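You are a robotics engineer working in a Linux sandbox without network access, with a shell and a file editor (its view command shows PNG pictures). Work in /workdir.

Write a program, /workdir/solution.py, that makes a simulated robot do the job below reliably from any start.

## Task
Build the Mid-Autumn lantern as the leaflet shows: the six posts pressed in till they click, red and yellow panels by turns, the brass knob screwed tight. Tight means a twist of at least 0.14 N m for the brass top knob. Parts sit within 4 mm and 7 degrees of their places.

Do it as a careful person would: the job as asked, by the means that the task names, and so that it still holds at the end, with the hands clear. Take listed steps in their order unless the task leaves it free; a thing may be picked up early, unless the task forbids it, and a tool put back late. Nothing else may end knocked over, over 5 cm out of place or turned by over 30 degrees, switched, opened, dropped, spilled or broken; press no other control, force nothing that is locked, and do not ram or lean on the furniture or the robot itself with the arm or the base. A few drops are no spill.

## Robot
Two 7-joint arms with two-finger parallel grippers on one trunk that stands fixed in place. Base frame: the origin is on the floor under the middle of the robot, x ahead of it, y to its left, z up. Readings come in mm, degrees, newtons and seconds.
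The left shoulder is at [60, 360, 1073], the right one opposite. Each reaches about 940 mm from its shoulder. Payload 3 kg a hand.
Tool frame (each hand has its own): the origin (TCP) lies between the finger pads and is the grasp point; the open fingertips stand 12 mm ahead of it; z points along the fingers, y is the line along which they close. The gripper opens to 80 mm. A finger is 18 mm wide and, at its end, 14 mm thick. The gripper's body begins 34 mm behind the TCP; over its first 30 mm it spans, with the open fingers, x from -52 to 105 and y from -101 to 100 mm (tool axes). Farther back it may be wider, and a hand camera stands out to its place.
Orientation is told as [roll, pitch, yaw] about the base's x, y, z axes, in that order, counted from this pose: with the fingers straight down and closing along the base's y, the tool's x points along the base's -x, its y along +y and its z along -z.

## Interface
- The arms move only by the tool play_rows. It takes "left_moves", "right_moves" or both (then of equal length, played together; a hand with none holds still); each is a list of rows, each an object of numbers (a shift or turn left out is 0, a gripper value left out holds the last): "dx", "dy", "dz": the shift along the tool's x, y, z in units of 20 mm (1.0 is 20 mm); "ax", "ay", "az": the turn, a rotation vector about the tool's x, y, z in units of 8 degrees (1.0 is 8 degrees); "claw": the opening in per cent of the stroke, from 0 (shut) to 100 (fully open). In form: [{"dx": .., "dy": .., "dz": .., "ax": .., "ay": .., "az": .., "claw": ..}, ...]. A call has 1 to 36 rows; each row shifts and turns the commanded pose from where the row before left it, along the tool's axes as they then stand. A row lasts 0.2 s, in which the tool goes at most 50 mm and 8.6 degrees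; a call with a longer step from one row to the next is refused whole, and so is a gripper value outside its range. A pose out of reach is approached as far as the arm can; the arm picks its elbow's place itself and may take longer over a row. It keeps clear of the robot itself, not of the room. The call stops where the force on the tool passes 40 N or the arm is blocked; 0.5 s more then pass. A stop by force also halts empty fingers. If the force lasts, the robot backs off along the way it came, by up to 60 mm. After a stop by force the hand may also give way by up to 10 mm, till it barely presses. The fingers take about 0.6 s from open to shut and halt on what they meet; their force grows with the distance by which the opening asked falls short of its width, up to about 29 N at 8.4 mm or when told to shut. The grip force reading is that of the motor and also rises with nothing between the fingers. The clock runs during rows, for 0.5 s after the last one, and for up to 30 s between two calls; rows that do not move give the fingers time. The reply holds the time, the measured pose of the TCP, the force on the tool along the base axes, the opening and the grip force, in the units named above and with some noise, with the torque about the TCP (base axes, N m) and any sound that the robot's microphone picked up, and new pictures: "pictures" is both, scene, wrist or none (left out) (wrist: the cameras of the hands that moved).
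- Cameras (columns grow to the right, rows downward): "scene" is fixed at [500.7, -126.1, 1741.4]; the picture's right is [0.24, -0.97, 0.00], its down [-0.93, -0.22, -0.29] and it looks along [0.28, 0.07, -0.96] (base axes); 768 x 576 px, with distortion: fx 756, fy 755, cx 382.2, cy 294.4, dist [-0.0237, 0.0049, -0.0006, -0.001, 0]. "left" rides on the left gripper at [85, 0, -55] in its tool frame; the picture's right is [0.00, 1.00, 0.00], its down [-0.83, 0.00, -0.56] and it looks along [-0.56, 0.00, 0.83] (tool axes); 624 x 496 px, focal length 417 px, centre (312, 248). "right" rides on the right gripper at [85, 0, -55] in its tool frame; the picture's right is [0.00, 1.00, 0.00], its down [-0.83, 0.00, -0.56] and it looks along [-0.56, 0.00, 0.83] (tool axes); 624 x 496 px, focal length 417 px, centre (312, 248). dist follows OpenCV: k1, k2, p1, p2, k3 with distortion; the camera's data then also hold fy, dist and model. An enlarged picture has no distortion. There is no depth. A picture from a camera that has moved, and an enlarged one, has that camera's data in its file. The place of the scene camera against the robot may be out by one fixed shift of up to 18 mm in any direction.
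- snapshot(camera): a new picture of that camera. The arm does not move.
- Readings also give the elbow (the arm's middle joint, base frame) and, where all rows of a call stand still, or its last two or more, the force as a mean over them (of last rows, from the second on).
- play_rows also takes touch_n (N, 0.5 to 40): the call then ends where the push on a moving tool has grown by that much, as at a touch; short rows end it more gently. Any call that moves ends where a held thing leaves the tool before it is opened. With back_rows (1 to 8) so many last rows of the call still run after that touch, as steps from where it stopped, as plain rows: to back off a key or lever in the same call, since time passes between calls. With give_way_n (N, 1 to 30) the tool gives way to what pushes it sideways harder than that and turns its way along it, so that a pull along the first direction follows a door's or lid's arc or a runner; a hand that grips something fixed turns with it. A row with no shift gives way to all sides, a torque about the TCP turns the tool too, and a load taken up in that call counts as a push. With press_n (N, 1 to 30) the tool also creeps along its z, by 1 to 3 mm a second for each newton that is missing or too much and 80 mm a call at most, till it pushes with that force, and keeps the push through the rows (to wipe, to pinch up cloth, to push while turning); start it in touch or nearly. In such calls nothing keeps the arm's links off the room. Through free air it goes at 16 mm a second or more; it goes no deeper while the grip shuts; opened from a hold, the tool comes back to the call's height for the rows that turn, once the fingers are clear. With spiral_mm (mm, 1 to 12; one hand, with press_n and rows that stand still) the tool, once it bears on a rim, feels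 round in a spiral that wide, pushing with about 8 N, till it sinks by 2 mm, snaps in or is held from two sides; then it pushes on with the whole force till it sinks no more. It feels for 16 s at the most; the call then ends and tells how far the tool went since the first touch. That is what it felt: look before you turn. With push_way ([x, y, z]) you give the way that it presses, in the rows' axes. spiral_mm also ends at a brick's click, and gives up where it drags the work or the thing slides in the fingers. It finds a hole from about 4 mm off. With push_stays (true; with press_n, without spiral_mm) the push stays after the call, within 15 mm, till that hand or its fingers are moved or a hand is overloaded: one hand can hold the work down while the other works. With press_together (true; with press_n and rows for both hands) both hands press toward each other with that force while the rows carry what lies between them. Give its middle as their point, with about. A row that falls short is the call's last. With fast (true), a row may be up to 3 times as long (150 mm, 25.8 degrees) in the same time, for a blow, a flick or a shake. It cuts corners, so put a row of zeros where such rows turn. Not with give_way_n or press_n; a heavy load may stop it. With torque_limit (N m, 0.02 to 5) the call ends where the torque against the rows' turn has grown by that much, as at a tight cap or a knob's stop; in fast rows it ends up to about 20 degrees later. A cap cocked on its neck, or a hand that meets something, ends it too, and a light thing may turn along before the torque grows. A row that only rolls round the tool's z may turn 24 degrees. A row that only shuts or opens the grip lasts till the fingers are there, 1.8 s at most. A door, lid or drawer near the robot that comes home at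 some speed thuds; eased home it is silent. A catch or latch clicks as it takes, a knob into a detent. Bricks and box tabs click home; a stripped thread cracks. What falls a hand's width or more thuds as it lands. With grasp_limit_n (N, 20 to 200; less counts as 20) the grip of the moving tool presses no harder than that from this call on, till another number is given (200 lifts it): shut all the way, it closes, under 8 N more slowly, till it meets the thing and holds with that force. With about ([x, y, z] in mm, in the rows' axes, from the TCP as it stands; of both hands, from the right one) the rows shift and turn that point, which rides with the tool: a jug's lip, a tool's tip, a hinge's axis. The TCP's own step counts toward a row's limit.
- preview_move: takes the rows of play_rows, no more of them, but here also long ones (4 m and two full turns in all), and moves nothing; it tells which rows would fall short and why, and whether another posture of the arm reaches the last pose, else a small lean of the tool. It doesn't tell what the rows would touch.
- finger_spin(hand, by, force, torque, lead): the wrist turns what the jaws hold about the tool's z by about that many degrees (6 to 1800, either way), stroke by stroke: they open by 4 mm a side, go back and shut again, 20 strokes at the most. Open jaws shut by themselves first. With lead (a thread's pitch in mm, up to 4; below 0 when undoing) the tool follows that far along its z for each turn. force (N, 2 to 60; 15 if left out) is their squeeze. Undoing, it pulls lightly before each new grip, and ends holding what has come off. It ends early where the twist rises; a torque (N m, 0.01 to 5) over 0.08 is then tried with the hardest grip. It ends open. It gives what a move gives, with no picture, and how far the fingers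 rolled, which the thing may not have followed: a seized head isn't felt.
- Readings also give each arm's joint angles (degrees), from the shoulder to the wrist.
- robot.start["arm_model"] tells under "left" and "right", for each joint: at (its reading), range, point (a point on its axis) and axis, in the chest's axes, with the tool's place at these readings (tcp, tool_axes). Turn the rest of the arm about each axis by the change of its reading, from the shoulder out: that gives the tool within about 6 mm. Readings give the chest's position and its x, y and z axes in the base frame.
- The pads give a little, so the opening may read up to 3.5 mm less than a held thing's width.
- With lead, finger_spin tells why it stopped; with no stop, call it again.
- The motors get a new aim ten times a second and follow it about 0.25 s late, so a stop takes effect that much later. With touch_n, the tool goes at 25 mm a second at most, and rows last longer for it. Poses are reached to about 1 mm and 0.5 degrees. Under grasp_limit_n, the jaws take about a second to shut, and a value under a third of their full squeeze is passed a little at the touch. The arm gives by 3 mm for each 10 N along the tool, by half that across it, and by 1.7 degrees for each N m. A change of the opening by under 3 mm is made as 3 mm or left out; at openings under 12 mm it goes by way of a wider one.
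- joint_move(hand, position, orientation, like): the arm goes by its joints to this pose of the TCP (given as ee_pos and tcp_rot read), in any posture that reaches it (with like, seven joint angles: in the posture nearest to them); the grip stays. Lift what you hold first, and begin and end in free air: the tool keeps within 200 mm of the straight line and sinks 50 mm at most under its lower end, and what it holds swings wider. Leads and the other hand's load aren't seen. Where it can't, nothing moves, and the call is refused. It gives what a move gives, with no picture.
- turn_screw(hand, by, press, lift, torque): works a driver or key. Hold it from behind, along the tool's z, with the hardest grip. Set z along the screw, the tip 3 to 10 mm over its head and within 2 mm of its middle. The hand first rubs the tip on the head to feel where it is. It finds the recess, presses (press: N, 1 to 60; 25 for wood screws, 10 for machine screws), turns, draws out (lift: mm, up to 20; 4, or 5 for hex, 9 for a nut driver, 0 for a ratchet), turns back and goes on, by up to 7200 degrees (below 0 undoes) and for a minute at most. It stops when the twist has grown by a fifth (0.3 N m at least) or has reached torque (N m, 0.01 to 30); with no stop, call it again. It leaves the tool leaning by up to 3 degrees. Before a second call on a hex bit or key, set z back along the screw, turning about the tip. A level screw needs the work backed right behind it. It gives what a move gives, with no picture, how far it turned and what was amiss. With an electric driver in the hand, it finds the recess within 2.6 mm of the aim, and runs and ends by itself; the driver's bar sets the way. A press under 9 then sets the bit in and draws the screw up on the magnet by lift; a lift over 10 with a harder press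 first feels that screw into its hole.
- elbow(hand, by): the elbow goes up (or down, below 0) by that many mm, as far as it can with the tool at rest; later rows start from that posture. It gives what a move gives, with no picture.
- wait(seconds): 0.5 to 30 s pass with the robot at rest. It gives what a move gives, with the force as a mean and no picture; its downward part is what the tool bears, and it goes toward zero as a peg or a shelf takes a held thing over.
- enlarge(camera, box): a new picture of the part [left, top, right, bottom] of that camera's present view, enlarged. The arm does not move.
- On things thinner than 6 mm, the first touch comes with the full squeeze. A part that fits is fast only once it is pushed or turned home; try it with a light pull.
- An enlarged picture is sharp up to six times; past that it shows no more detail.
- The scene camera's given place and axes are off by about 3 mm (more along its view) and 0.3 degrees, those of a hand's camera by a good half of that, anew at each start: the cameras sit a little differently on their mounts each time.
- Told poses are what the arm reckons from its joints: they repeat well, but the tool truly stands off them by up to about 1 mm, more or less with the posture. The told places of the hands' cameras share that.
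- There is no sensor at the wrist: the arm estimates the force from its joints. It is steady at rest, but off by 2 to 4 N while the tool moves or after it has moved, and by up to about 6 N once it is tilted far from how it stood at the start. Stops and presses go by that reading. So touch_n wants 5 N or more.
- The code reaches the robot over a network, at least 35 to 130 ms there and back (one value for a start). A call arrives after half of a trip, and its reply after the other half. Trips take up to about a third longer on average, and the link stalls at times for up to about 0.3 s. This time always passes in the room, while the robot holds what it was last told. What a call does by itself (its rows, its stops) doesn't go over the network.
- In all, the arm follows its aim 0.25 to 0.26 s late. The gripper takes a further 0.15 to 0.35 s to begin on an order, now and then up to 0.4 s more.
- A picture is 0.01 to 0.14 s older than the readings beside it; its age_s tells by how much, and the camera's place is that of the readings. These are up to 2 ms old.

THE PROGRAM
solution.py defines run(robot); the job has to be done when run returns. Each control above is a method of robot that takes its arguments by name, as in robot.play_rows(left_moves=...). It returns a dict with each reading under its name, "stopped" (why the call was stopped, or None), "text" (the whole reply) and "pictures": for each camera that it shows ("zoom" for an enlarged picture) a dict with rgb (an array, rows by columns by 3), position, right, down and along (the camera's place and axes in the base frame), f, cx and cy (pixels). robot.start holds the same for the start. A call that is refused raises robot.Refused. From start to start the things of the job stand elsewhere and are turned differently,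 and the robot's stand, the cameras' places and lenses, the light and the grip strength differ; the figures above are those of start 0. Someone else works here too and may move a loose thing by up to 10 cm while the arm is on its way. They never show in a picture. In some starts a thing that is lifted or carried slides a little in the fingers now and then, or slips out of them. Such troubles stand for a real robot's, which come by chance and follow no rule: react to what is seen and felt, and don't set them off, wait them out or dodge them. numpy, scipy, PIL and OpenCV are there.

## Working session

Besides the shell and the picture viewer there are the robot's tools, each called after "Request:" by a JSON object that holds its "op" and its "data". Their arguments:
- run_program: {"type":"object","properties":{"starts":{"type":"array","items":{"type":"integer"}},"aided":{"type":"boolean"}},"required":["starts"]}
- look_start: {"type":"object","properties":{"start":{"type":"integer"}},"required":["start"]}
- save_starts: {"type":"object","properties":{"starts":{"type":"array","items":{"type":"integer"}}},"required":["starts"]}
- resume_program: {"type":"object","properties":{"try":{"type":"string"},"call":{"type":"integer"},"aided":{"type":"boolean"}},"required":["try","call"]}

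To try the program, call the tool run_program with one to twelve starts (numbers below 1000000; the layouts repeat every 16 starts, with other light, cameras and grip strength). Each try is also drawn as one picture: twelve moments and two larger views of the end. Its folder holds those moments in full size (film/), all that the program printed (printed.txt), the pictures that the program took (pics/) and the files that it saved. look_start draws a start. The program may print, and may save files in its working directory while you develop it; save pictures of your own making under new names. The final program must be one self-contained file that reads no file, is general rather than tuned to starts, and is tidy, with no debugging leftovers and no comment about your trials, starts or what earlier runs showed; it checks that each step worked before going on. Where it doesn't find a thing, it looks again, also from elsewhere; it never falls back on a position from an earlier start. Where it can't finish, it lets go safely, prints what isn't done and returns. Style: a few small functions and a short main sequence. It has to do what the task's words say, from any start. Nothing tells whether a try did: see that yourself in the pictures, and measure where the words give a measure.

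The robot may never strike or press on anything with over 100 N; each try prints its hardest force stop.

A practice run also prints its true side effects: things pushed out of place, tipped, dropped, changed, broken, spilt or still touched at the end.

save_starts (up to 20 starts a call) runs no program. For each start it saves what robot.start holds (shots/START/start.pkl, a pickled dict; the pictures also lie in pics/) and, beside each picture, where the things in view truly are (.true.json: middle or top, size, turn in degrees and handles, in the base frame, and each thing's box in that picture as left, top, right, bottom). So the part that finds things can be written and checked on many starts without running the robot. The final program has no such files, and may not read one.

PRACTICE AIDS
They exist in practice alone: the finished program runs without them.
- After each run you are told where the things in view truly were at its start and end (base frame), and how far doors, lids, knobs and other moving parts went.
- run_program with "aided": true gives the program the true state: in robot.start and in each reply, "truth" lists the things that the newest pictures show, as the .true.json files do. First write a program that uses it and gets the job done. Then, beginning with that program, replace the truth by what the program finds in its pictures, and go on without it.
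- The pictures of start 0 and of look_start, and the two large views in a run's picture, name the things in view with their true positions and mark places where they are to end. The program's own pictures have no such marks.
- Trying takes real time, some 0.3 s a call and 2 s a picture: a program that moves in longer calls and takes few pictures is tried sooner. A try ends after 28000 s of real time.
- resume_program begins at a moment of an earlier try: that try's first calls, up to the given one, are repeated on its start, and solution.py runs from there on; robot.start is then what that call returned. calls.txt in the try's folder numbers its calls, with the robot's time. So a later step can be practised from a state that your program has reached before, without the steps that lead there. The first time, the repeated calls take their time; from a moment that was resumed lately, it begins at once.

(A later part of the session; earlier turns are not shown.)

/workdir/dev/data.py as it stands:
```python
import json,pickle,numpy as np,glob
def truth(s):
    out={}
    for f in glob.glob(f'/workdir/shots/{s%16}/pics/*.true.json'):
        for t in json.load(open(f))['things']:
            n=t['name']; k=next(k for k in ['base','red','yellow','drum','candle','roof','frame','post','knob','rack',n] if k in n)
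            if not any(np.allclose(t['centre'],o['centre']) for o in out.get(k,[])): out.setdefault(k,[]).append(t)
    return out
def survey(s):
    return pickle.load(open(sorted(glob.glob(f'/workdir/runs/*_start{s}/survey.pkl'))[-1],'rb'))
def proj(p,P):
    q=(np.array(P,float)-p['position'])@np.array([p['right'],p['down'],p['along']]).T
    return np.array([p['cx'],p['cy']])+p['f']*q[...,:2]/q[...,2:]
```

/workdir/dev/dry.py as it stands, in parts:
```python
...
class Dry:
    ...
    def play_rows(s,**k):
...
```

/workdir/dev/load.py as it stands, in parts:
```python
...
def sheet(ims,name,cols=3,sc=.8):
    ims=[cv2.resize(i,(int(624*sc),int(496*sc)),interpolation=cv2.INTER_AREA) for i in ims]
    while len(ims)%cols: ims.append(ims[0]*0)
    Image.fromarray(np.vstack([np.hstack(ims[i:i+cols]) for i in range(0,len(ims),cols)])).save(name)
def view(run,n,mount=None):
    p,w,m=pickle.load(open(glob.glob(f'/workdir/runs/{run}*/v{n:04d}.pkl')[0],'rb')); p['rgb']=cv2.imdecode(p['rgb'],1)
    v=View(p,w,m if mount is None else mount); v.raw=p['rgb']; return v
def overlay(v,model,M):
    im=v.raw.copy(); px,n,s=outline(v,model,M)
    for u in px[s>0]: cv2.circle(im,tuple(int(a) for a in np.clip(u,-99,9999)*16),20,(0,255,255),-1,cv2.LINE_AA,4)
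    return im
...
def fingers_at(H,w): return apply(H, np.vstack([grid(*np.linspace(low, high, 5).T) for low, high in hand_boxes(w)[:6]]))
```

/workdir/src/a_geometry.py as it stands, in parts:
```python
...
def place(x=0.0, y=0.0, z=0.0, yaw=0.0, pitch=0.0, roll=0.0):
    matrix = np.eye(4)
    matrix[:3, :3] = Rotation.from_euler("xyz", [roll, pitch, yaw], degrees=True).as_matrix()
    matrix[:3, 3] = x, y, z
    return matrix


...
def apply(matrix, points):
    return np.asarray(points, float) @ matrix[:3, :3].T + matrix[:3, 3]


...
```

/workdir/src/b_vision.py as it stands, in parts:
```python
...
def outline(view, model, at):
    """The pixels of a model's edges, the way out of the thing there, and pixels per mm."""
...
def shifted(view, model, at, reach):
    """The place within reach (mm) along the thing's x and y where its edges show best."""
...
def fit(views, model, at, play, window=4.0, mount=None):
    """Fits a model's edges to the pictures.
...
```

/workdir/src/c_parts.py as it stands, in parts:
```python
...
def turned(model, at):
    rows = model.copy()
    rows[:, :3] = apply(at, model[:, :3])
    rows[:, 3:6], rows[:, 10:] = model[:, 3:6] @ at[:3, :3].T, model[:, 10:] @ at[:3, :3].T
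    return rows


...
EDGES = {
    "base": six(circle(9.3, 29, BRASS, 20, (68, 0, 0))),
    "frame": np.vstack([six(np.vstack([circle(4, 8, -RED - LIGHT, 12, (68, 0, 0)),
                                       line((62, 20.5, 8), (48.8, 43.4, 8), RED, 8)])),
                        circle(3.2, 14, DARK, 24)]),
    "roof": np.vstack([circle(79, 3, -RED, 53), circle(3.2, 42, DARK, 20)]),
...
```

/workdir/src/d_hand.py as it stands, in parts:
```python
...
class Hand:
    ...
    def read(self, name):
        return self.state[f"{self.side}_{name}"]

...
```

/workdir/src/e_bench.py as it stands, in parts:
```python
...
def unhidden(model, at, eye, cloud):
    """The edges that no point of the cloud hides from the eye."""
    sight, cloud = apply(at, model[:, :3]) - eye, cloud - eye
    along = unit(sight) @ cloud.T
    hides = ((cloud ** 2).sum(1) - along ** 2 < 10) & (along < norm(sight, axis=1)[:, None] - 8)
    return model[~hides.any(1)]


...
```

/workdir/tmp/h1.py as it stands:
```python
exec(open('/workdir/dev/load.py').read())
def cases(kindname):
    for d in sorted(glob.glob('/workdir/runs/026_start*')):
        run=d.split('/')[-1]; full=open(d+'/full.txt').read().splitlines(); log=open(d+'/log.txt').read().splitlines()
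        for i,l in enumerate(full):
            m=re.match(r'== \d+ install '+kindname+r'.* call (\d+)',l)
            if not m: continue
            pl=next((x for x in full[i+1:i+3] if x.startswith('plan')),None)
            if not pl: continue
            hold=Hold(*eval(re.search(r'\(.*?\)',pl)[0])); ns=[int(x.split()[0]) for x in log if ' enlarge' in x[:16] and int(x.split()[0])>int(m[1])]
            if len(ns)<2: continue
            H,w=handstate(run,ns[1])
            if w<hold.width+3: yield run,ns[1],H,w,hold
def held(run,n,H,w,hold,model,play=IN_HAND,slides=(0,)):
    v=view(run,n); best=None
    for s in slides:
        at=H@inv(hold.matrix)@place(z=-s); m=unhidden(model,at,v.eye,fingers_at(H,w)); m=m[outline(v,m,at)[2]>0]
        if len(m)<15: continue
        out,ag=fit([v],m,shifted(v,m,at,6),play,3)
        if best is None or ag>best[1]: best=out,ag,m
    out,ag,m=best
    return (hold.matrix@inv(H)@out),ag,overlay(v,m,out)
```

```bash
cd /workdir && cat runs/026_start39/full.txt | cut -c1-200 | grep -v "steer" | head -130; tail -30 runs/029_start39/solution.py; cat runs/029_start39/printed.txt | cut -c1-200 | head -50; cat runs/030_start39/printed.txt | cut -c1-200
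```

```text
== 0 find_all call 0 t 0.0 real 0
base [822.5 -96.3] 0.9817937503863251
frame [627.5  44.4] 1.0000000016055124
roof [808.2 143.2] 0.922984035551295
drum [713.1 281.2] 0.9360878402684011
candle [585.7 183.7] 0.8596624156039973
post rack [ 841.9 -323.8] 0.9441453761264909
panel rack [ 689.4 -391.2] 0.8244446619867764
== 1 calibrate frame call 14 t 20.0 real 46
left mount [ 1.59 -2.17 -1.07  0.25 -0.11 -0.08] 0.8732638888888888 [630.93  47.41 720.  ] 34.331724775173946
== 2 install candle call 22 t 39.7 real 77
plan candle left (0, 79, 0, 45, 16, 20) [11.2, 4.5] [585.7 183.7 799.   45.   45. ] [ 822.5  -96.3  841.  -204.6   45. ]
picked candle 17.0
   in hand [ 0.1   0.41 -4.66] 0.7301587301587301
   short 1.0405127126774687 [1.0, -2.0, 1.0]
   sits [-0.84  0.3  -0.  ] 0.7666666666666667
== 3 install drum call 49 t 95.9 real 196
plan drum left (0, 84, 0, 55, 15, 20) [11.2, 7.3] [ 713.1  281.2  804.  -135.    55. ] [ 822.07  -93.75  846.   -219.63   55.  ]
picked drum 14.7
   in hand [-0.85  0.08  1.42] 0.8536585365853658
   short 0.32275451113946474 [1.0, -1.0, 1.0]
   sits [-0.47 -0.34 -0.  ] 1.0
== 4 bring_base_near call 73 t 136.7 real 289
way [728.53 -96.63 720.  ] [ 635. -100.  720.] [15. 21. 21. 24. 29. 34. 38. 43. 48. 53. 57. 62. 62. 66. 71. 76. 80. 85. 91. 92. 93. 95. 97. 99.]
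plan frame left (34, 13.5, 0, 0, 6.2, 14) [11.2, 11.2] [ 602.85   28.24  733.5  -145.67    0.  ] [ 600.56   63.    733.5  -150.      0.  ]
picked frame 0.0
TROUBLE bring_base_near it is not between the fingers call 81
   again base 0.92 0.91 [822.66 -93.27] 1
   again frame 0.43 1.0 [616.9  145.51] 99
   again roof 0.91 0.91 [803.2 147.5] 7
   again post rack 0.95 0.94 [ 843.1 -329.5] 6
   again panel rack 0.84 0.84 [ 690.  -390.6] 1
   again lying knob 1.0 1.0 [616.9 -97.5] 4
way [728.53 -96.63 720.  ] [ 635. -100.  720.] [15. 21. 21. 24. 29. 34. 38. 43. 48. 53. 57. 62. 62. 66. 71. 76. 80. 85. 91. 92. 93. 95. 97. 99.]
lying knob [616.3 -93.7] -50.50000000000003 [0.9166666666666666, 1.0]
plan lying knob left (0, 14.5, 15, 0, 24.0, 14) [10.6, 10.9] [616.3 -93.7 734.5 -35.5   0. ] [ 640.   260.   734.5 -135.     0. ]
picked lying knob 21.2
plan base right (0, 190, 160, 20, 4.7, 25) [10.5, 11.2] [822.06 -93.27 910.   195.42  20.  ] [ 635.   -100.    910.    199.33   20.  ]
picked base 4.6
== 5 calibrate base call 126 t 249.8 real 500
right mount [ 1.12  0.57 -0.05  0.03  0.12  0.11] 0.7375 [634.38 -99.4  719.99] 39.04538873954731
== 6 install post 0 call 134 t 268.4 real 530
plan post 0 right (0, 111, 0, -12, 12, 14) [7.6, 11.1] [ 844.1  -428.78  843.     31.2   -12.  ] [687.19 -56.56 847.99   9.05 -12.  ]
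picked post 0 12.0
   in hand [-1.18 -0.08  0.68] 0.8875
   short 1.484116628392485 [-0.4, 1.8, 1.4]
   pressed 8 [-2.2, 0.0, 12.6] snap
   sits [0.43 0.06 0.  ] 0.975609756097561
== 7 install post 1 call 160 t 312.1 real 627
plan post 1 right (0, 111, 0, -12, 12, 14) [6.8, 11.2] [ 843.22 -386.79  843.     31.2   -12.  ] [621.9  -32.52 847.99  68.88 -12.  ]
picked post 1 12.0
   in hand [-0.58 -0.15  0.74] 0.875
   short 1.0529618230158349 [-0.4, 1.9, 2.4]
   pressed 12 [-3.6, 0.0, 22.3] snap
   sits [0.51 0.27 0.  ] 0.9512195121951219
== 8 install post 2 call 188 t 354.1 real 725
plan post 2 right (0, 111, 0, -12, 12, 14) [7.8, 11.2] [ 842.34 -344.8   843.     31.2   -12.  ] [569.22 -77.23 847.99  39.27 -12.  ]
picked post 2 12.0
   in hand [0.82 0.19 1.94] 0.8717948717948718
   short 0.4898911485045119 [0.6, 0.8, 2.5]
   pressed 8 [-2.0, 2.0, 14.1] snap
   sits [0.34 0.17 0.  ] 0.9512195121951219
== 9 install post 3 call 215 t 395.0 real 821
plan post 3 right (0, 111, 0, -12, 12, 14) [7.8, 11.2] [ 841.46 -302.8   843.     31.2   -12.  ] [ 579.32 -145.15  847.99   39.69  -12.  ]
picked post 3 12.0
   in hand [-1.07 -0.23  1.3 ] 0.7948717948717948
   short 1.3118960738536316 [-0.2, 1.9, 2.8]
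   pressed 8 [-1.1, 2.9, 16.5] snap
   sits [0.36 0.14 0.  ] 0.7804878048780488
== 10 install post 4 call 243 t 436.0 real 911
plan post 4 right (0, 111, 0, -12, 12, 14) [7.7, 11.2] [ 840.58 -260.81  843.     31.2   -12.  ] [ 642.04 -170.06  847.99   39.99  -12.  ]
picked post 4 12.0
   in hand [-0.82  0.24  1.01] 0.8846153846153846
   short 1.124778494237603 [-1.1, 0.9, 3.1]
   pressed 12 [-2.2, 1.1, 21.9] snap
   sits [0.39 0.14 0.  ] 0.9146341463414634
== 11 install post 5 call 271 t 476.9 real 1004
plan post 5 right (0, 111, 0, -12, 12, 14) [10.2, 11.2] [ 839.7  -218.82  843.     16.2   -12.  ] [ 692.39 -128.02  847.99    9.7   -12.  ]
picked post 5 11.5
   in hand [-0.36 -0.53  0.23] 0.9
   short 0.8584797273352933 [1.1, 0.6, 2.9]
   pressed 8 [0.0, 0.6, 12.4] snap
   sits [0.35 0.03 0.  ] 0.9390243902439024
== 12 install panel 0 call 297 t 514.6 real 1097
plan panel 0 right (9.5, 117.5, 0, 30, 3.2, 8) [11.1, 7.4] [ 674.95 -375.63  849.5   196.3    30.  ] [639.27 -44.96 853.79 159.38  30.  ]
picked panel 0 3.4
   in hand [ 0.69  0.95 -0.23] 1.0
   short -0.7251770125683379 [-0.9, 1.8, -1.0]
   sits [-0.66  7.82  0.  ] 0.95
== 13 install panel 1 call 321 t 553.9 real 1192
plan panel 1 right (12, 117.5, 0, 25, 3.2, 8) [11.1, 6.4] [ 651.22 -303.39  849.5   196.3    25.  ] [ 567.79 -102.07  853.79   99.65   25.  ]
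picked panel 1 3.4
   in hand [ 0.19 -0.39 -0.04] 1.0
   short -0.5328546218989914 [-0.5, 2.0, -0.7]
   sits [-0.53  7.54  0.  ] 0.925
== 14 install panel 2 call 345 t 590.4 real 1287
plan panel 2 right (9.5, 117.5, 0, 30, 3.2, 8) [11.2, 7.2] [ 664.28 -339.16  849.5   196.3    30.  ] [ 658.24 -155.32  853.79  219.65   30.  ]
picked panel 2 3.4
   in hand [ 6.1   0.25 -3.52] 1.0
   short 1.199948891598865 [-0.9, 0.3, 5.3]
   sits [-0.26  7.55  0.  ] 1.0
== 15 install panel 3 call 369 t 626.6 real 1377
plan panel 3 right (9.5, 117.5, 0, 30, 3.2, 8) [10.8, 7.4] [ 706.95 -485.05  849.5   196.3    30.  ] [583.04 -64.81 853.79 219.55  30.  ]
picked panel 3 3.4
   in hand [ 3.92  0.3  -3.67] 0.8888888888888888
   short 1.9837247921827839 [0.1, 4.0, 7.1]
   sits [ 0.1 -2.  -0. ] 0.875
== 16 install panel 4 call 395 t 663.8 real 1471
plan panel 4 right (12, 117.5, 0, 25, 3.2, 8) [10.7, 6.4] [ 693.88 -449.28  849.5   196.3    25.  ] [ 596.34 -155.19  853.79  159.69   25.  ]
picked panel 4 3.1
   in hand [ 5.04  0.   -2.81] 1.0
   short 3.2843089302208455 [-1.1, 0.3, 0.2]
   in hand [ 5.36  0.49 -4.43] 1.0
   short 1.5506651094157178 [0.0, 1.4, 3.1]
   sits [ 0.5  -2.13  0.  ] 0.925
== 17 install panel 5 call 432 t 717.0 real 1612
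plan panel 5 right (9.5, 117.5, 0, 30, 3.2, 8) [11.0, 7.3] [ 685.61 -412.1   849.5   196.3    30.  ] [ 687.75 -103.49  853.79  -80.34   30.  ]
TROUBLE install panel 5 the right arm did not get there: out of reach call 435
   again base 0.77 0.77 [ 629.4  -102.81] 2
   again frame 1.0 1.0 [617.5  143.01] 3
   again roof 0.92 0.91 [808.2 144.3] 6
   again post rack 0.63 0.71 [ 690.6 -419.5] 179
   again panel rack 0.74 0.74 [ 691.2 -392.5] 2
   again lying knob 1.0 1.0 [636.3 266.8] 8
plan panel 5 right (9.5, 117.5, 0, 30, 3.2, 8) [11.0, 7.3] [ 685.61 -412.1   849.5   196.3    30.  ] [ 687.75 -103.49  853.79  -80.34   30.  ]
picked panel 5 3.4
   in hand [ 1.54  0.4  -0.21] 1.0
   short -0.25603429863122074 [1.2, 2.8, 0.5]
   sits [ 0.06 -1.68  0.  ] 0.725
== 18 install frame call 474 t 795.5 real 1775
    return out, agree
def dump(bench, name='bench'):
    pickle.dump(dict(n=SPY.n, bench={k:v for k,v in bench.__dict__.items() if k not in('left','right','hands')}, hands=[{k:v for k,v in h.__dict__.items() if k not in('robot','state')} for h in bench.hands]), open(name+'.pkl','wb'))
    print('dump', name, 'after call', SPY.n)
def restore(robot, d):
    bench = Bench(Spy(robot, d['n'])); bench.__dict__.update(d['bench'])
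    for h, s in zip(bench.hands, d['hands']): h.__dict__.update(s)
    return bench

def show(h,tag):
    print(tag,h.read('ee_pos')[2],h.read('tcp_rot')[2],'F',h.read('wrist_force'),'w',h.read('gripper_width'),(h.state['stopped'] or '')[:150],h.state.get('heard',''),end=' ')
def twist(h,n=2):
    t=[h.read('wrist_torque')[2]]
    for _ in range(n): h.play([{}]); t.append(h.read('wrist_torque')[2])
    return np.array(t)
def base(robot):
    r=robot.snapshot(camera='left')
    print([(t['centre'][2],t['yaw']) for t in r['truth'] if 'knob' in t['name'] or 'base' in t['name']])
def run(robot):
    robot=Spy(robot,615); h=Hand(robot,'left')
    h.play([{'dz':0.1},{'dz':0.1},{},{}])
    for i in range(22):
        if h.read('joint angles')[6]<-150:
            h.play([{'dz':-0.2},{'dz':-0.2},{},{}]); h.grip(29)
            h.play([{'az':-3}]*11+[{}]*2); h.grip(0); h.play([{'dz':0.2},{'dz':0.2},{'dz':0.02},{},{}])
        h.play([{'az':3}]*(11 if i<2 else 2)+[{}]); show(h,'turn'); a=twist(h)
        h.play([{'dz':-0.2},{'dz':-0.2},{},{}]); b=twist(h,1)
        h.grip(29); c=twist(h,1); print(a,b,c,end=' '); base(robot)
        h.grip(0); h.play([{'dz':0.2},{'dz':0.2},{},{}])
        if 'crack' in h.heard: break
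turn 932.6 147.4 F [0.7, 4.0, 10.9] w 21.0   [-0.07 -0.08 -0.07] [-0.05 -0.06] [-0.07 -0.07] [(822.0, -86.0), (929.0, 60.0)]
turn 931.9 147.3 F [6.6, 3.0, 9.8] w 20.8   [0.09 0.1  0.12] [0.18 0.23] [0.14 0.14] [(822.0, -85.0), (928.0, 161.0)]
turn 932.4 3.4 F [-4.1, 5.7, 12.7] w 20.6   [-0.01  0.   -0.01] [0.04 0.01] [0.05 0.04] [(822.0, -85.0), (928.0, 116.0)]
turn 931.5 -44.8 F [0.8, 6.4, 12.4] w 20.6   [-0.21 -0.2  -0.21] [-0.25 -0.26] [-0.27 -0.27] [(822.0, -85.0), (928.0, 67.0)]
turn 931.6 -92.6 F [0.1, 3.8, 11.7] w 20.6   [-0.01 -0.02 -0.05] [-0.1  -0.11] [-0.15 -0.14] [(822.0, -85.0), (928.0, 19.0)]
turn 930.0 -140.4 F [0.4, 0.0, 9.7] w 21.2   [0.14 0.13 0.09] [-0.06 -0.08] [0.05 0.06] [(822.0, -86.0), (928.0, -15.0)]
turn 930.5 171.9 F [0.0, 4.3, 10.3] w 20.8   [0.31 0.25 0.24] [0.11 0.09] [0.17 0.16] [(822.0, -93.0), (928.0, -22.0)]
turn 931.5 123.6 F [0.0, -2.1, 11.8] w 21.2   [0.19 0.2  0.17] [0.11 0.08] [0. 0.] [(822.0, -110.0), (928.0, -58.0)]
turn 928.6 -20.4 F [2.1, 1.1, 8.1] w 21.2   [0.06 0.06 0.01] [-0.1  -0.09] [-0.07 -0.07] [(822.0, -113.0), (928.0, -62.0)]
turn 929.6 -68.7 F [5.4, 0.7, 7.9] w 21.4   [0.27 0.28 0.29] [0.14 0.13] [0.05 0.06] [(822.0, -121.0), (928.0, -69.0)]
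turn 930.1 -116.6 F [6.0, -2.2, 9.5] w 21.0   [0.1  0.06 0.05] [0.   0.01] [-0.03 -0.02] [(822.0, -128.0), (928.0, -77.0)]
turn 929.7 -164.9 F [0.9, -0.7, 6.8] w 19.9   [-0.16 -0.13 -0.12] [-0.08 -0.04] [0.1  0.09] [(822.0, -129.0), (928.0, -77.0)]
turn 924.7 147.8 F [2.6, -1.3, 0.9] w 0.0 stopped in row 3 (left hand): the held thing left the tool; the commanded pose is now the measured one  [0.01 0.01 0.01] [-0.1  -0.11] [0.02 0.02] [(822.0, -1
turn 924.5 3.7 F [0.6, 0.9, -0.1] w 0.0   [ 0.02 -0.01  0.01] [-0.08 -0.08] [-0.1  -0.12] [(822.0, -136.0), (928.0, -84.0)]
turn 924.1 -44.3 F [1.6, -0.6, -0.8] w 0.0   [ 0.03 -0.01  0.02] [0. 0.] [0.01 0.01] [(822.0, -136.0), (928.0, -84.0)]
turn 924.5 -92.2 F [1.1, 0.4, -1.2] w 0.0   [0.2  0.21 0.21] [0.18 0.16] [0.17 0.19] [(822.0, -136.0), (928.0, -84.0)]
turn 924.5 -140.2 F [1.2, -1.2, -0.9] w 0.0   [0.01 0.01 0.01] [-0.07 -0.07] [-0.08 -0.07] [(822.0, -136.0), (928.0, -84.0)]
turn 924.5 171.6 F [1.6, 0.7, -0.1] w 0.0   [-0.1  -0.08 -0.07] [-0.11 -0.12] [-0.12 -0.13] [(822.0, -136.0), (928.0, -84.0)]
turn 924.7 123.6 F [1.4, 0.2, -2.3] w 0.0   [-0.04 -0.05 -0.06] [-0.07 -0.06] [-0.06 -0.06] [(822.0, -136.0), (928.0, -84.0)]
turn 924.3 -20.1 F [2.0, 1.0, -0.2] w 0.0   [0.08 0.07 0.08] [-0.04 -0.02] [-0.05 -0.03] [(822.0, -136.0), (928.0, -84.0)]
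turn 924.0 -68.5 F [0.7, -0.3, -0.9] w 0.0   [0.01 0.01 0.01] [0.   0.01] [0.03 0.01] [(822.0, -136.0), (928.0, -84.0)]
turn 924.4 -116.3 F [2.3, -1.7, -1.8] w 0.0   [0.02 0.04 0.05] [-0.02  0.01] [-0.02 -0.01] [(822.0, -136.0), (928.0, -84.0)]
([628.0, -106.0], -90.0, 43.0, 133.0)
0 F 1.7 0.0 T before -0.25 opened 0.00 931.4 ([627.0, -106.0], -91.0, 20.0, 111.0) 
0 F -0.6 -1.5 T before -0.10 opened 0.03 931.4 ([628.0, -106.0], -107.0, -4.0, 103.0) 
0 F 2.6 -0.1 T before -0.18 opened 0.00 931.8 ([627.0, -106.0], -119.0, -22.0, 97.0) 
0 F 1.1 0.8 T before 0.25 opened 0.06 932.0 ([627.0, -106.0], -142.0, -45.0, 97.0) 
0 F 1.6 2.1 T before 0.15 opened 0.02 931.3 ([627.0, -105.0], -166.0, -69.0, 97.0) 
0 F 2.4 1.7 T before 0.17 opened 0.16 931.9 ([625.0, -105.0], 172.0, -91.0, 97.0) 
0 F 1.1 2.9 T before 0.19 opened 0.24 931.6 ([631.0, -104.0], 150.0, -113.0, 97.0) 
2 F 3.3 4.6 T before 0.09 opened 0.19 931.7 ([627.0, -106.0], 138.0, -135.0, 87.0) 
2 F 3.1 4.5 T before 0.12 opened 0.21 931.6 ([628.0, -106.0], 117.0, -158.0, 85.0) 
2 F 4.8 3.5 T before 0.06 opened 0.11 931.9 ([627.0, -105.0], 111.0, -164.0, 85.0) 
4 F 7.0 5.3 T before 0.15 opened 0.19 931.9 ([627.0, -103.0], 109.0, -166.0, 85.0) 
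4 F 8.0 7.7 T before 0.11 opened 0.22 931.4 ([627.0, -104.0], 94.0, 174.0, 80.0) 
4 F 6.3 4.2 T before 0.12 opened 0.18 931.0 ([629.0, -103.0], 84.0, 162.0, 78.0) 
6 F 8.3 7.7 T before 0.39 opened 0.24 930.6 ([628.0, -104.0], 84.0, 161.0, 77.0) 
6 F 11.5 11.7 T before 0.15 opened 0.23 931.5 ([631.0, -104.0], 83.0, 160.0, 77.0) 
6 F 9.0 6.4 T before 0.10 opened 0.10 930.2 ([628.0, -107.0], 79.0, 156.0, 77.0) 
8 F 12.4 11.1 T before 0.07 opened 0.10 931.5 ([629.0, -108.0], 79.0, 156.0, 77.0) 
8 F 13.0 9.9 T before 0.12 opened 0.08 931.5 ([629.0, -108.0], 79.0, 155.0, 76.0) 
8 F 13.6 12.2 T before 0.30 opened 0.11 931.5 ([629.0, -108.0], 79.0, 155.0, 76.0) 
11 F 17.5 14.2 T before 0.17 opened 0.09 930.3 ([629.0, -108.0], 79.0, 155.0, 76.0) 
11 F 17.8 14.9 T before 0.11 opened 0.09 930.5 ([629.0, -108.0], 79.0, 155.0, 76.0) 
```

```bash
cd /workdir && for d in runs/026_start*; do echo "== $d"; grep -E "TROUBLE|STOP|done|LOST|MOVED" $d/full.txt | cut -c1-170; done; cat tmp/k1.py tmp/k2.py
```

```text
== runs/026_start32
TROUBLE install post 5 it is not between the fingers call 282
STOP still holds post 5
== runs/026_start34
TROUBLE bring_base_near it is not between the fingers call 96
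done
== runs/026_start36
TROUBLE install drum the left arm did not get there: stopped in row 4 (left hand): the held thing left the tool; the comm call 56
LOST drum at [654.3  225.9  829.    74.87  45.  ]
TROUBLE bring_base_near it is not where it was call 126
TROUBLE stand_knob the left arm did not get there: stopped in row 6 (left hand): the held thing left the tool; the comm call 546
LOST lying knob at [ 606.5   299.1   922.8  1290.47   46.  ]
TROUBLE stand_knob the left arm did not get there: out of reach call 554
TROUBLE stand_knob the left arm did not get there: out of reach call 555
TROUBLE stand_knob the left arm did not get there: out of reach call 556
STOP gave up
== runs/026_start38
TROUBLE bring_base_near the left arm did not get there: stopped in row 9 (left hand): the held thing left the tool; the comm call 96
LOST lying knob at [ 619.3  -133.7   984.3  -183.47   19.9 ]
TROUBLE install post 1 it did not click call 204
STOP still holds post 1
== runs/026_start39
TROUBLE bring_base_near it is not between the fingers call 81
TROUBLE install panel 5 the right arm did not get there: out of reach call 435
done
== runs/026_start40
TROUBLE install candle it is not where it was call 27
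TROUBLE install candle it is not where it was call 45
TROUBLE install candle it is not where it was call 63
STOP not found drum
== runs/026_start41
== runs/026_start43
TROUBLE bring_base_near it is not where it was call 109
TROUBLE install post 0 it does not go into its place call 225
STOP still holds post 0
== runs/026_start44
TROUBLE install roof the left arm did not get there: stopped in row 4 (left hand): the held thing left the tool; the comm call 532
LOST roof at [804.6 243.5 921.4   0.2  -0.1]
TROUBLE stand_knob the left arm did not get there: out of reach call 597
done
== runs/026_start45
TROUBLE install post 0 the right arm did not get there: stopped in row 4 (right hand): the held thing left the tool; the co call 136
LOST post 0 at [ 771.3 -370.9  984.1  122.1   11.8]
STOP lost post 0
== runs/026_start46
TROUBLE install post 0 it did not click call 149
STOP still holds post 0
== runs/026_start47
TROUBLE install panel 3 it does not go into its place call 404
STOP still holds panel 3
exec(open('/workdir/dev/load.py').read())
ims=[]
for run,n,at in (('026_start41',494,place(611.3,269.4,720,-148.1)),('026_start39',528,place(635.6,263.1,720,-134.9))):
    v=view(run,n); K=at@LYING
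    # rectify onto the plane through the axis (z=731): image x = knob axis, y = across
    zs=np.arange(-4,36,0.05); ys=np.arange(-14,14,0.05)
    P=apply(K,np.stack(np.broadcast_arrays(0,ys[:,None],zs[None,:]),-1).reshape(-1,3))
    px=v.pixels(P).reshape(len(ys),len(zs),2).astype('f4')
    im=cv2.remap(v.raw,px[...,0],px[...,1],cv2.INTER_CUBIC)
    for z in range(0,36,2): cv2.line(im,(int((z+4)*20),0),(int((z+4)*20),560),(255,255,255) if z%10 else (0,0,255),1)
    for y in range(-12,13,2): cv2.line(im,(0,int((y+14)*20)),(20,int((y+14)*20)),(255,0,0),1)
    ims.append(im)
    r,g,b=np.log(cv2.remap(v.rgb,px[...,0],px[...,1],cv2.INTER_LINEAR)).transpose(2,0,1)
    m=(r-b)>0.25
    print([(z,round(m[:,int((z+4)*20)].sum()*.025,2)) for z in range(-1,34)])
Image.fromarray(np.hstack(ims)).save('tmp/m.png')
exec(open('/workdir/dev/load.py').read())
def f(run,n):
    g=glob.glob(f'runs/{run}/f{n:04d}.jpg')
    return np.array(Image.open(g[0])) if g else view(run,n).raw
a=sys.argv[3:]
sheet([f(x.split(':')[0].replace('_','_start'),int(x.split(':')[1])) for x in a],'tmp/m.png',int(sys.argv[1]),float(sys.argv[2]))
```

```bash
cd /workdir && cat > tmp/q1.py <<'E'
exec(open('/workdir/dev/load.py').read())
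for d in sorted(glob.glob('runs/026_start*')):
    steps=[(int(m[2]),m[1]) for m in (re.match(r'== (\d+) .* call (\d+)',l) for l in open(d+'/full.txt')) if m]
    rows=[]
    for l in open(d+'/log.txt'):
        m=re.match(r'(\d+) (\w) play_rows.* t[\d.]+ (\[.*?\]) (\[.*?\]).* g([\d.]+) q(\[.*?\])',l)
        if m: rows.append((int(m[1]),m[2],eval(m[6]),float(m[5])))
    out=[]
    for (a,n),(b,_) in zip(steps,steps[1:]+[(9999,0)]):
        q=np.array([r[2] for r in rows if a<r[0]<=b])
        if len(q): out.append('%d/%d'%(abs(q[:,0]).max(),abs(q[:,4]).max()))
    g=[max([r[3] for r in rows if r[1]==h]) for h in 'lr']
    print(d[-2:],g,' '.join(out))
E
python tmp/q1.py; grep -n "" runs/026_start39/log.txt | sed -n '500,512p' | cut -c1-260
```

```text
32 [37.6, 37.8] 29/7 23/49 35/143 27/84 43/80 44/68 37/59 26/33 23/32 19/31 16/30 9/24
34 [34.5, 34.7] 30/7 23/46 26/53 25/71 51/83 59/59 41/29 37/48 13/24 7/14 5/24 27/9 28/56 30/32 18/55 25/79 29/51 38/95 35/13 20/59 73/139 45/55
36 [39.5, 39.8] 21/4 21/51 19/71 24/57 47/47 16/54 48/24 15/8 21/10 14/5 11/5 22/11 20/77 23/39 24/28 26/91 39/41 49/66 37/13 15/4 87/122
38 [33.4, 33.7] 18/4 30/52 51/71 44/65 139/70 16/47 18/8 22/8
39 [31.7, 31.8] 17/3 23/51 18/53 27/87 39/33 33/38 42/24 26/19 29/16 19/11 14/10 26/6 38/80 64/75 73/94 79/99 110/63 160/42 6/61 29/27 60/84 41/29
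40 [0.2, 0.2] 20/5 26/48 53/53
41 [27.5, 27.7] 18/4 22/49 19/64 22/130 41/46 24/45 34/9 26/7 27/22 22/4 18/3 20/5 21/79 19/76 22/81 21/49 17/57 15/52 27/32 37/28 37/113 64/81
43 [34.6, 34.7] 19/4 27/50 21/62 22/59 41/51 22/44 10/31
44 [31.9, 31.7] 20/3 17/48 19/80 22/70 56/49 114/34 141/54 137/57 132/60 129/61 126/60 121/63 114/43 108/40 85/42 136/56 29/83 40/86 17/57 136/31 133/155 161/68
45 [30.6, 30.5] 16/3 18/49 19/66 13/82 47/75 36/47 7/20
46 [32.5, 32.7] 32/8 29/54 19/53 12/95 25/41 18/46 45/17
47 [40.7, 40.9] 17/4 16/46 31/55 50/65 48/31 28/42 50/23 52/37 15/13 11/26 14/31 14/9 31/43 23/47 16/19 23/62
500:430 r play_rows 5 {} t717.0 [595.0, -153.7, 954.8] [0.0, 27.9, 159.9] F[-0.4, 1.5, -0.6] w11.1 g0.1 q[-96.1, -15.7, 118.5, 134.9, -18.9, 18.4, -117.2]   [2.4s]
501:431 r enlarge 0 {'camera': 'right', 'box': [78, 129, 381, 370]} ['stopped', '2.06 times; it has an f, cx and cy of its own', 'truth'] [1.3s]
502:   fit [431] [ 628.1  -104.01  719.99] rpy[ 0.    0.   39.66] moved[-0.08  0.44  0.  ] agree 0.85
503:432 r enlarge 0 {'camera': 'right', 'box': [231, 212, 397, 344]} ['stopped', '3.76 times; it has an f, cx and cy of its own', 'truth'] [0.9s]
504:   fit [432] [ 607.89 -157.07  736.99] rpy[  0.     0.   159.87] moved[-0.13 -0.19  0.  ] agree 0.93
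505:433 r preview_move 6 {} every row is in reach [0.4s]
506:434 r preview_move 15 {} every row is in reach [0.3s]
507:435 r play_rows 9 {} t719.5 [664.7, -345.9, 957.5] [0.8, 28.9, -172.8] F[0.3, 2.1, 1.3] w11.1 g0.0 q[-160.0, -12.1, 164.3, 133.0, 27.1, 7.2, -207.6]   [2.7s]
508:436 r play_rows 35 {} t727.1 [599.7, -329.9, 1084.3] [0.2, 9.8, 0.3] F[0.1, 0.7, -0.7] w11.1 g0.1 q[-104.3, -16.2, 101.2, 109.4, 15.7, 78.0, -9.0]   [10.3s]
509:437 r play_rows 3 {} t729.1 [599.6, -329.9, 1084.3] [0.2, 9.8, 0.3] F[0.0, 0.6, -0.6] w80.0 g0.0 q[-104.3, -16.2, 101.2, 109.4, 15.7, 78.0, -9.0]   [2.7s]
510:438 r snapshot 0 {'camera': 'right'} ['stopped', 'taken', 'truth'] [0.8s]
511:439 r play_rows 8 {} t731.4 [598.4, -89.7, 1084.4] [0.2, 9.8, 0.3] F[1.1, 1.0, -0.1] w80.0 g0.1 q[-101.1, -28.1, 114.6, 94.8, 28.0, 84.0, 8.1]   [3.0s]
512:440 r play_rows 3 {} t732.5 [598.4, -90.2, 1084.5] [0.2, 9.8, 0.3] F[0.9, 1.2, -0.3] w80.0 g0.0 q[-101.1, -28.1, 114.6, 94.8, 28.0, 84.0, 8.1]   [1.6s]
```

```bash
cd /workdir && ls runs/026_start45 | tr '\n' ' '; python - <<'E'
exec(open('/workdir/dev/load.py').read())
ns=sorted(int(f[-8:-4]) for f in glob.glob('runs/026_start45/v*.pkl'))
print(ns)
sheet([view('026_start45',n).raw for n in ns[-4:-2]]+[view('026_start45',n).raw for n in ns[-2:]],'tmp/m.png',2,1.0)
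E
```

```text
calls.txt f0016.jpg f0018.jpg f0020.jpg f0022.jpg f0027.jpg f0036.jpg f0037.jpg f0047.jpg f0048.jpg f0052.jpg f0060.jpg f0061.jpg f0072.jpg f0073.jpg f0078.jpg f0108.jpg f0120.jpg f0122.jpg f0124.jpg f0126.jpg f0130.jpg film film.png full.txt log.txt pics printed.txt s0.pkl s1.pkl s2.pkl s3.pkl s4.pkl s5.pkl s6.pkl solution.py truth.txt v0004.pkl v0007.pkl v0011.pkl v0014.pkl v0016.pkl v0018.pkl v0020.pkl v0022.pkl v0027.pkl v0036.pkl v0037.pkl v0047.pkl v0048.pkl v0052.pkl v0060.pkl v0061.pkl v0072.pkl v0073.pkl v0078.pkl v0091.pkl v0108.pkl v0120.pkl v0122.pkl v0124.pkl v0126.pkl v0130.pkl v0140.pkl v0142.pkl [4, 7, 11, 14, 16, 18, 20, 22, 27, 36, 37, 47, 48, 52, 60, 61, 72, 73, 78, 91, 108, 120, 122, 124, 126, 130, 140, 142]
```

View /workdir/tmp/m.png

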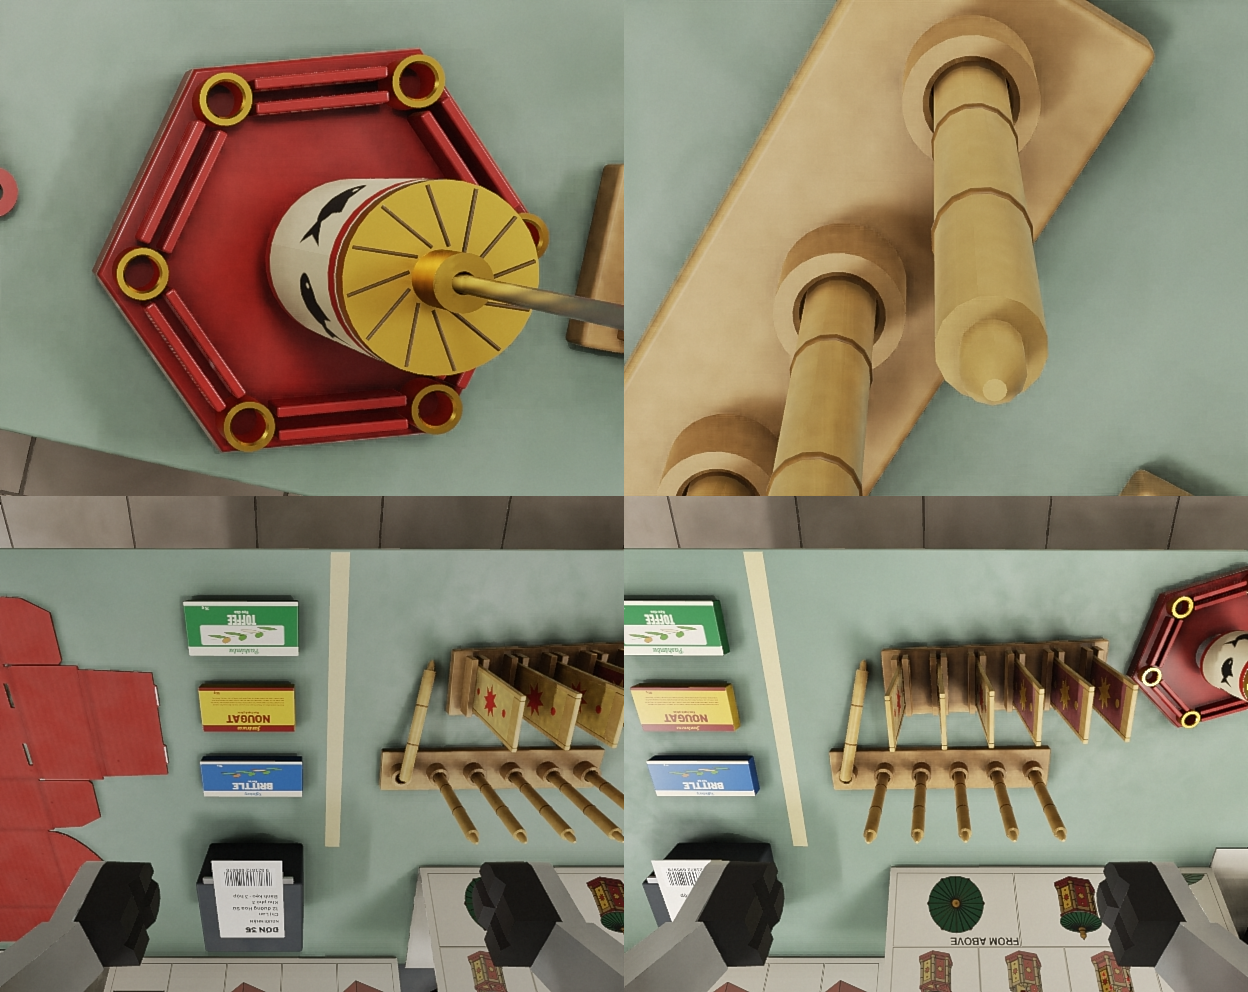

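```bash
cd /workdir && head -c 1500 runs/026_start39/truth.txt; echo; python - <<'E'
import re
for l in open('/workdir/runs/026_start39/truth.txt'):
    n,t=l.split(' ',1); t=eval(t)
    if int(n) in (142,143,144,305,306,307): print(n,[(x['name'],x.get('centre'),x.get('yaw'),[k for k in x if k not in('name','centre','yaw')]) for x in t][:4])
E
cat dev/data.py; cat tmp/h2.py
```

```text
4 [{'name': 'lantern base', 'centre': [822.0, -95.0, 822.0], 'size': [166.0, 144.0, 204.0], 'yaw': -85.0, 'tilt': 0, 'foot_top_z': [720.0, 924.0]}, {'name': 'red silk panel', 'centre': [667.0, -301.0, 790.0], 'size': [48.0, 4.0, 116.0], 'yaw': 17.0, 'tilt': 1, 'foot_top_z': [732.0, 848.0]}, {'name': 'yellow silk panel', 'centre': [699.0, -408.0, 790.0], 'size': [48.0, 4.0, 116.0], 'yaw': 17.0, 'tilt': 1, 'foot_top_z': [732.0, 848.0]}, {'name': 'red silk panel', 'centre': [677.0, -335.0, 790.0], 'size': [48.0, 4.0, 116.0], 'yaw': 17.0, 'tilt': 1, 'foot_top_z': [732.0, 848.0]}, {'name': 'shadow drum', 'centre': [718.0, 284.0, 759.0], 'size': [54.0, 54.0, 79.0], 'yaw': 148.0, 'tilt': 0, 'foot_top_z': [720.0, 799.0]}, {'name': 'yellow silk panel', 'centre': [710.0, -445.0, 790.0], 'size': [48.0, 4.0, 116.0], 'yaw': 17.0, 'tilt': 1, 'foot_top_z': [732.0, 848.0]}, {'name': 'red silk panel', 'centre': [688.0, -372.0, 790.0], 'size': [48.0, 4.0, 116.0], 'yaw': 17.0, 'tilt': 1, 'foot_top_z': [732.0, 848.0]}, {'name': 'yellow silk panel', 'centre': [721.0, -483.0, 790.0], 'size': [48.0, 4.0, 116.0], 'yaw': 17.0, 'tilt': 1, 'foot_top_z': [732.0, 848.0]}, {'name': 'green lantern roof', 'centre': [805.0, 145.0, 741.0], 'size': [158.0, 158.0, 42.0], 'yaw': -90.0, 'tilt': 0, 'foot_top_z': [720.0, 762.0]}, {'name': 'electric candle', 'centre': [586.0, 184.0, 762.0], 'size': [38.0, 38.0, 84.0], 'yaw': 128.0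, 'tilt': 0, 'foot_top_z': [720.0, 804.0]}, {'name': 'six-sided top frame', 'centre': [
import json,pickle,numpy as np,glob
def truth(s):
    out={}
    for f in glob.glob(f'/workdir/shots/{s%16}/pics/*.true.json'):
        for t in json.load(open(f))['things']:
            n=t['name']; k=next(k for k in ['base','red','yellow','drum','candle','roof','frame','post','knob','rack',n] if k in n)
            if not any(np.allclose(t['centre'],o['centre']) for o in out.get(k,[])): out.setdefault(k,[]).append(t)
    return out
def survey(s):
    return pickle.load(open(sorted(glob.glob(f'/workdir/runs/*_start{s}/survey.pkl'))[-1],'rb'))
def proj(p,P):
    q=(np.array(P,float)-p['position'])@np.array([p['right'],p['down'],p['along']]).T
    return np.array([p['cx'],p['cy']])+p['f']*q[...,:2]/q[...,2:]
exec(open('/workdir/tmp/h1.py').read())
P=np.vstack([rod(6, 25, 116, WARM, 16), rod(3.4, 122, 126, WARM, 3), circle(6,120,WARM,32,side=-1),circle(6,1.6,LIGHT,24,side=1)] + [
        circle(6, node + edge, LIGHT * edge, 24, side=1) for node in (40, 82) for edge in (-0.8, 0.8)])
C=list(cases('post'))[::4]; ims=[]
for c in C:
    a,ag,im=held(*c,EDGES['post']); b,bg,im=held(*c,P); ims.append(im)
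    print(c[0][-2:],c[1],c[4].pitch,a[:3,3],round(ag,2),b[:3,3],round(bg,2))
sheet([ims[i] for i in (0,3,8)],'tmp/m.png',3,1)
```

```bash
cd /workdir && cat > tmp/h3.py <<'E'
exec(open('/workdir/tmp/h1.py').read())
import time
def tru(run,n,key,near):
    for l in open(f'/workdir/runs/{run}/truth.txt'):
        if l.startswith(f'{n} '):
            c=[t for t in eval(l.split(' ',1)[1]) if key in t['name']]
            if c:
                t=min(c,key=lambda t:norm(t['centre']-near))
                if norm(t['centre']-near)<30: return t
def held2(run,n,H,w,hold,model,play,slides,reach=4):
    v=view(run,n); best=None; piv=place(hold.x,0,hold.z)
    for s in slides:
        at=H@inv(hold.matrix)@place(z=-s); m=unhidden(model,at,v.eye,fingers_at(H,w)); m=m[outline(v,m,at)[2]>0]
        if len(m)<15: continue
        m=turned(m,inv(piv)); at=at@piv
        out,ag=fit([v],m,shifted(v,m,at,reach) if reach else at,play,3)
        if best is None or ag>best[1]+0.03: best=out@inv(piv),ag,overlay(v,m,out)
    return best
if __name__=='__main__':
  k=sys.argv[1]; mid={'post':65.5,'panel':58,'candle':42,'drum':39.5,'roof':21,'frame':7,'knob':16}[k]
  model=EDGES.get('held '+k,EDGES[k]); E=[]
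  for c in list(cases(k))[::int(sys.argv[2])]:
    run,n,H,w,hold=c; nom=H@inv(hold.matrix); t=tru(run,n,k,apply(nom,(0,0,mid)))
    if not t: continue
    T=apply(inv(nom),t['centre'])-(0,0,mid)
    a,ag,_=held(*c,model); t0=time.time(); b,bg,_=held2(*c,model,eval(sys.argv[3]),eval(sys.argv[4]),float(sys.argv[5])); b=inv(nom)@b
    ea,eb=apply(a,(0,0,mid))-(0,0,mid)-T,apply(b,(0,0,mid))-(0,0,mid)-T; E.append(np.r_[ea,eb])
    if abs(np.r_[ea,eb]).max()>2 or abs(T).max()>2: print(run[-2:],n,hold.pitch,'true',T.round(1),t['tilt'],'old',ea.round(1),round(ag,2),'new',eb.round(1),round(bg,2),'foot old/new',a[:3,3].round(1),b[:3,3].round(1))
  print(len(E),'mean',np.mean(E,0),'sd',np.std(E,0),time.time()-t0)
E
export OMP_NUM_THREADS=1 OPENBLAS_NUM_THREADS=1
python tmp/h3.py post 1 "(1,1,4,0.5,3,0.5)" "(0,7,14,21)" 4 > tmp/o1.txt & python tmp/h3.py panel 1 "(1.5,1,3,0.5,5,0.5)" "(0,5)" 6 > tmp/o2.txt; wait; cat tmp/o1.txt tmp/o2.txt
```

```text
32 170 0 true [ 0.   0.2 -0.5] 0 old [ 0.  -0.2  2.2] 0.88 new [ 0.1 -0.2  2.1] 0.88 foot old/new [0.1 0.  1.7] [0.1 0.  1.6]
32 254 0 true [-2.1  1.1  0.7] 0 old [-0.2 -1.1  1.4] 0.94 new [-0.1 -1.1  1.3] 0.92 foot old/new [-2.6  0.   2.1] [-2.6  0.   2. ]
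34 177 -30 true [-0.5 -0.2 -0.1] 0 old [-0.3 -0.2  2.1] 0.88 new [ 0.4 -0.2  1.7] 0.88 foot old/new [-1.1 -0.9  2. ] [-1.3 -0.9  1.6]
34 232 -22 true [0.2 1.6 0.4] 0 old [ 0.2 -2.1  1.3] 0.91 new [ 0.5 -2.1  1.1] 0.91 foot old/new [-0.4 -0.8  1.8] [-0.4 -0.8  1.5]
36 288 -12 true [-2.7 -0.2  0.4] 0 old [1.2 0.  1. ] 0.88 new [1.2 0.  1. ] 0.89 foot old/new [-2.4  0.   1.4] [-2.4  0.   1.5]
41 221 0 true [-2.6 -0.1  0.3] 0 old [1.1 0.2 1.5] 0.78 new [1.3 0.2 1.3] 0.79 foot old/new [-1.8  0.2  1.8] [-1.7  0.2  1.6]
44 243 0 true [-2.8 -1.3  1.2] 0 old [1.1 1.  2.4] 0.89 new [1.7 1.  1.7] 0.85 foot old/new [-1.4 -0.3  3.6] [-1.2 -0.3  2.9]
44 270 0 true [-4.3 -1.3  1.3] 0 old [1.5 1.2 1.6] 0.96 new [1.7 1.2 1.4] 0.96 foot old/new [-3.2 -0.   2.9] [-3.2 -0.   2.8]
44 297 0 true [-4.  -1.9  0.8] 0 old [2.1 1.5 2. ] 0.92 new [2.4 1.5 1.7] 0.92 foot old/new [-2.3 -0.5  2.9] [-2.2 -0.5  2.5]
35 mean [ 0.7  -0.02  1.2   0.82 -0.02  1.07] sd [0.62 0.82 0.57 0.61 0.81 0.45] 0.6104962825775146
34 464 30 true [-2.  -1.3  1.2] 0 old [ 1.8 -0.4 -1.4] 0.57 new [ 1.2 -0.4  3.5] 0.61 foot old/new [-0.8 -2.2 -0.2] [-1.1 -2.2  4.7]
36 372 25 true [-3.7 -0.2 -4.1] 1 old [-0.  -0.3  2.6] 1.0 new [ 0.1 -0.3  1.7] 1.0 foot old/new [-4.7 -0.6 -1.4] [-4.7 -0.6 -2.3]
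36 399 30 true [-2.7  0.2  0.4] 1 old [ 0.6  0.  -0.4] 0.98 new [ 0.6  0.1 -0.3] 0.98 foot old/new [-3.1  0.3 -0. ] [-3.1  0.3  0.1]
36 423 30 true [-2.1  0.5 -1.3] 0 old [0.4 0.  0.8] 1.0 new [0.4 0.1 0.2] 1.0 foot old/new [-1.5  0.9 -0.6] [-1.5  1.  -1.2]
36 472 30 true [ 1.3 -0.4 -3.7] 1 old [-0.2  0.3  1.9] 1.0 new [-0.   0.3  0.4] 1.0 foot old/new [ 2.1 -0.1 -1.8] [ 2.2 -0.1 -3.3]
39 357 30 true [ 2.7 -0.9 -5.7] 3 old [-0.   1.2  2.1] 1.0 new [ 0.4  1.2 -2.1] 1.0 foot old/new [ 6.1  0.3 -3.5] [ 6.5  0.3 -7.7]
39 381 30 true [ 2.  -0.4 -5.7] 2 old [-0.5  0.7  2. ] 0.89 new [-0.1  0.7 -1.1] 1.0 foot old/new [ 3.9  0.3 -3.7] [ 4.2  0.3 -6.8]
39 408 25 true [ 3.4 -0.8 -6.5] 3 old [-1.1  0.9  3.7] 1.0 new [-0.7  0.9  0.7] 1.0 foot old/new [ 5.   0.  -2.8] [ 5.4 -0.  -5.8]
44 371 25 true [-3.7 -0.6 -2.3] 1 old [2.1 0.1 1.3] 1.0 new [2.2 0.1 0.6] 1.0 foot old/new [-2.2 -0.6 -1. ] [-2.2 -0.6 -1.7]
44 432 30 true [0.4 0.1 0. ] 1 old [ 0.3 -0.4 -1.8] 1.0 new [ 0.5 -0.4 -3.4] 1.0 foot old/new [ 2.1 -0.4 -1.7] [ 2.2 -0.4 -3.4]
44 482 25 true [0.4 0.  1.1] 0 old [-0.8 -0.5 -1.8] 1.0 new [-0.7 -0.6 -2.2] 1.0 foot old/new [-0.8 -0.7 -0.7] [-0.7 -0.7 -1.1]
47 358 30 true [ 5.1 -0.3 -9.6] 6 old [-8.7  2.2  9.5] 0.5 new [-8.9  2.2 11. ] 0.52 foot old/new [-4.9  2.2 -0.1] [-5.   2.2  1.4]
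34 mean [0.01 0.11 0.52 0.04 0.11 0.27] sd [1.66 0.65 1.97 1.67 0.66 2.26] 0.31833648681640625
```

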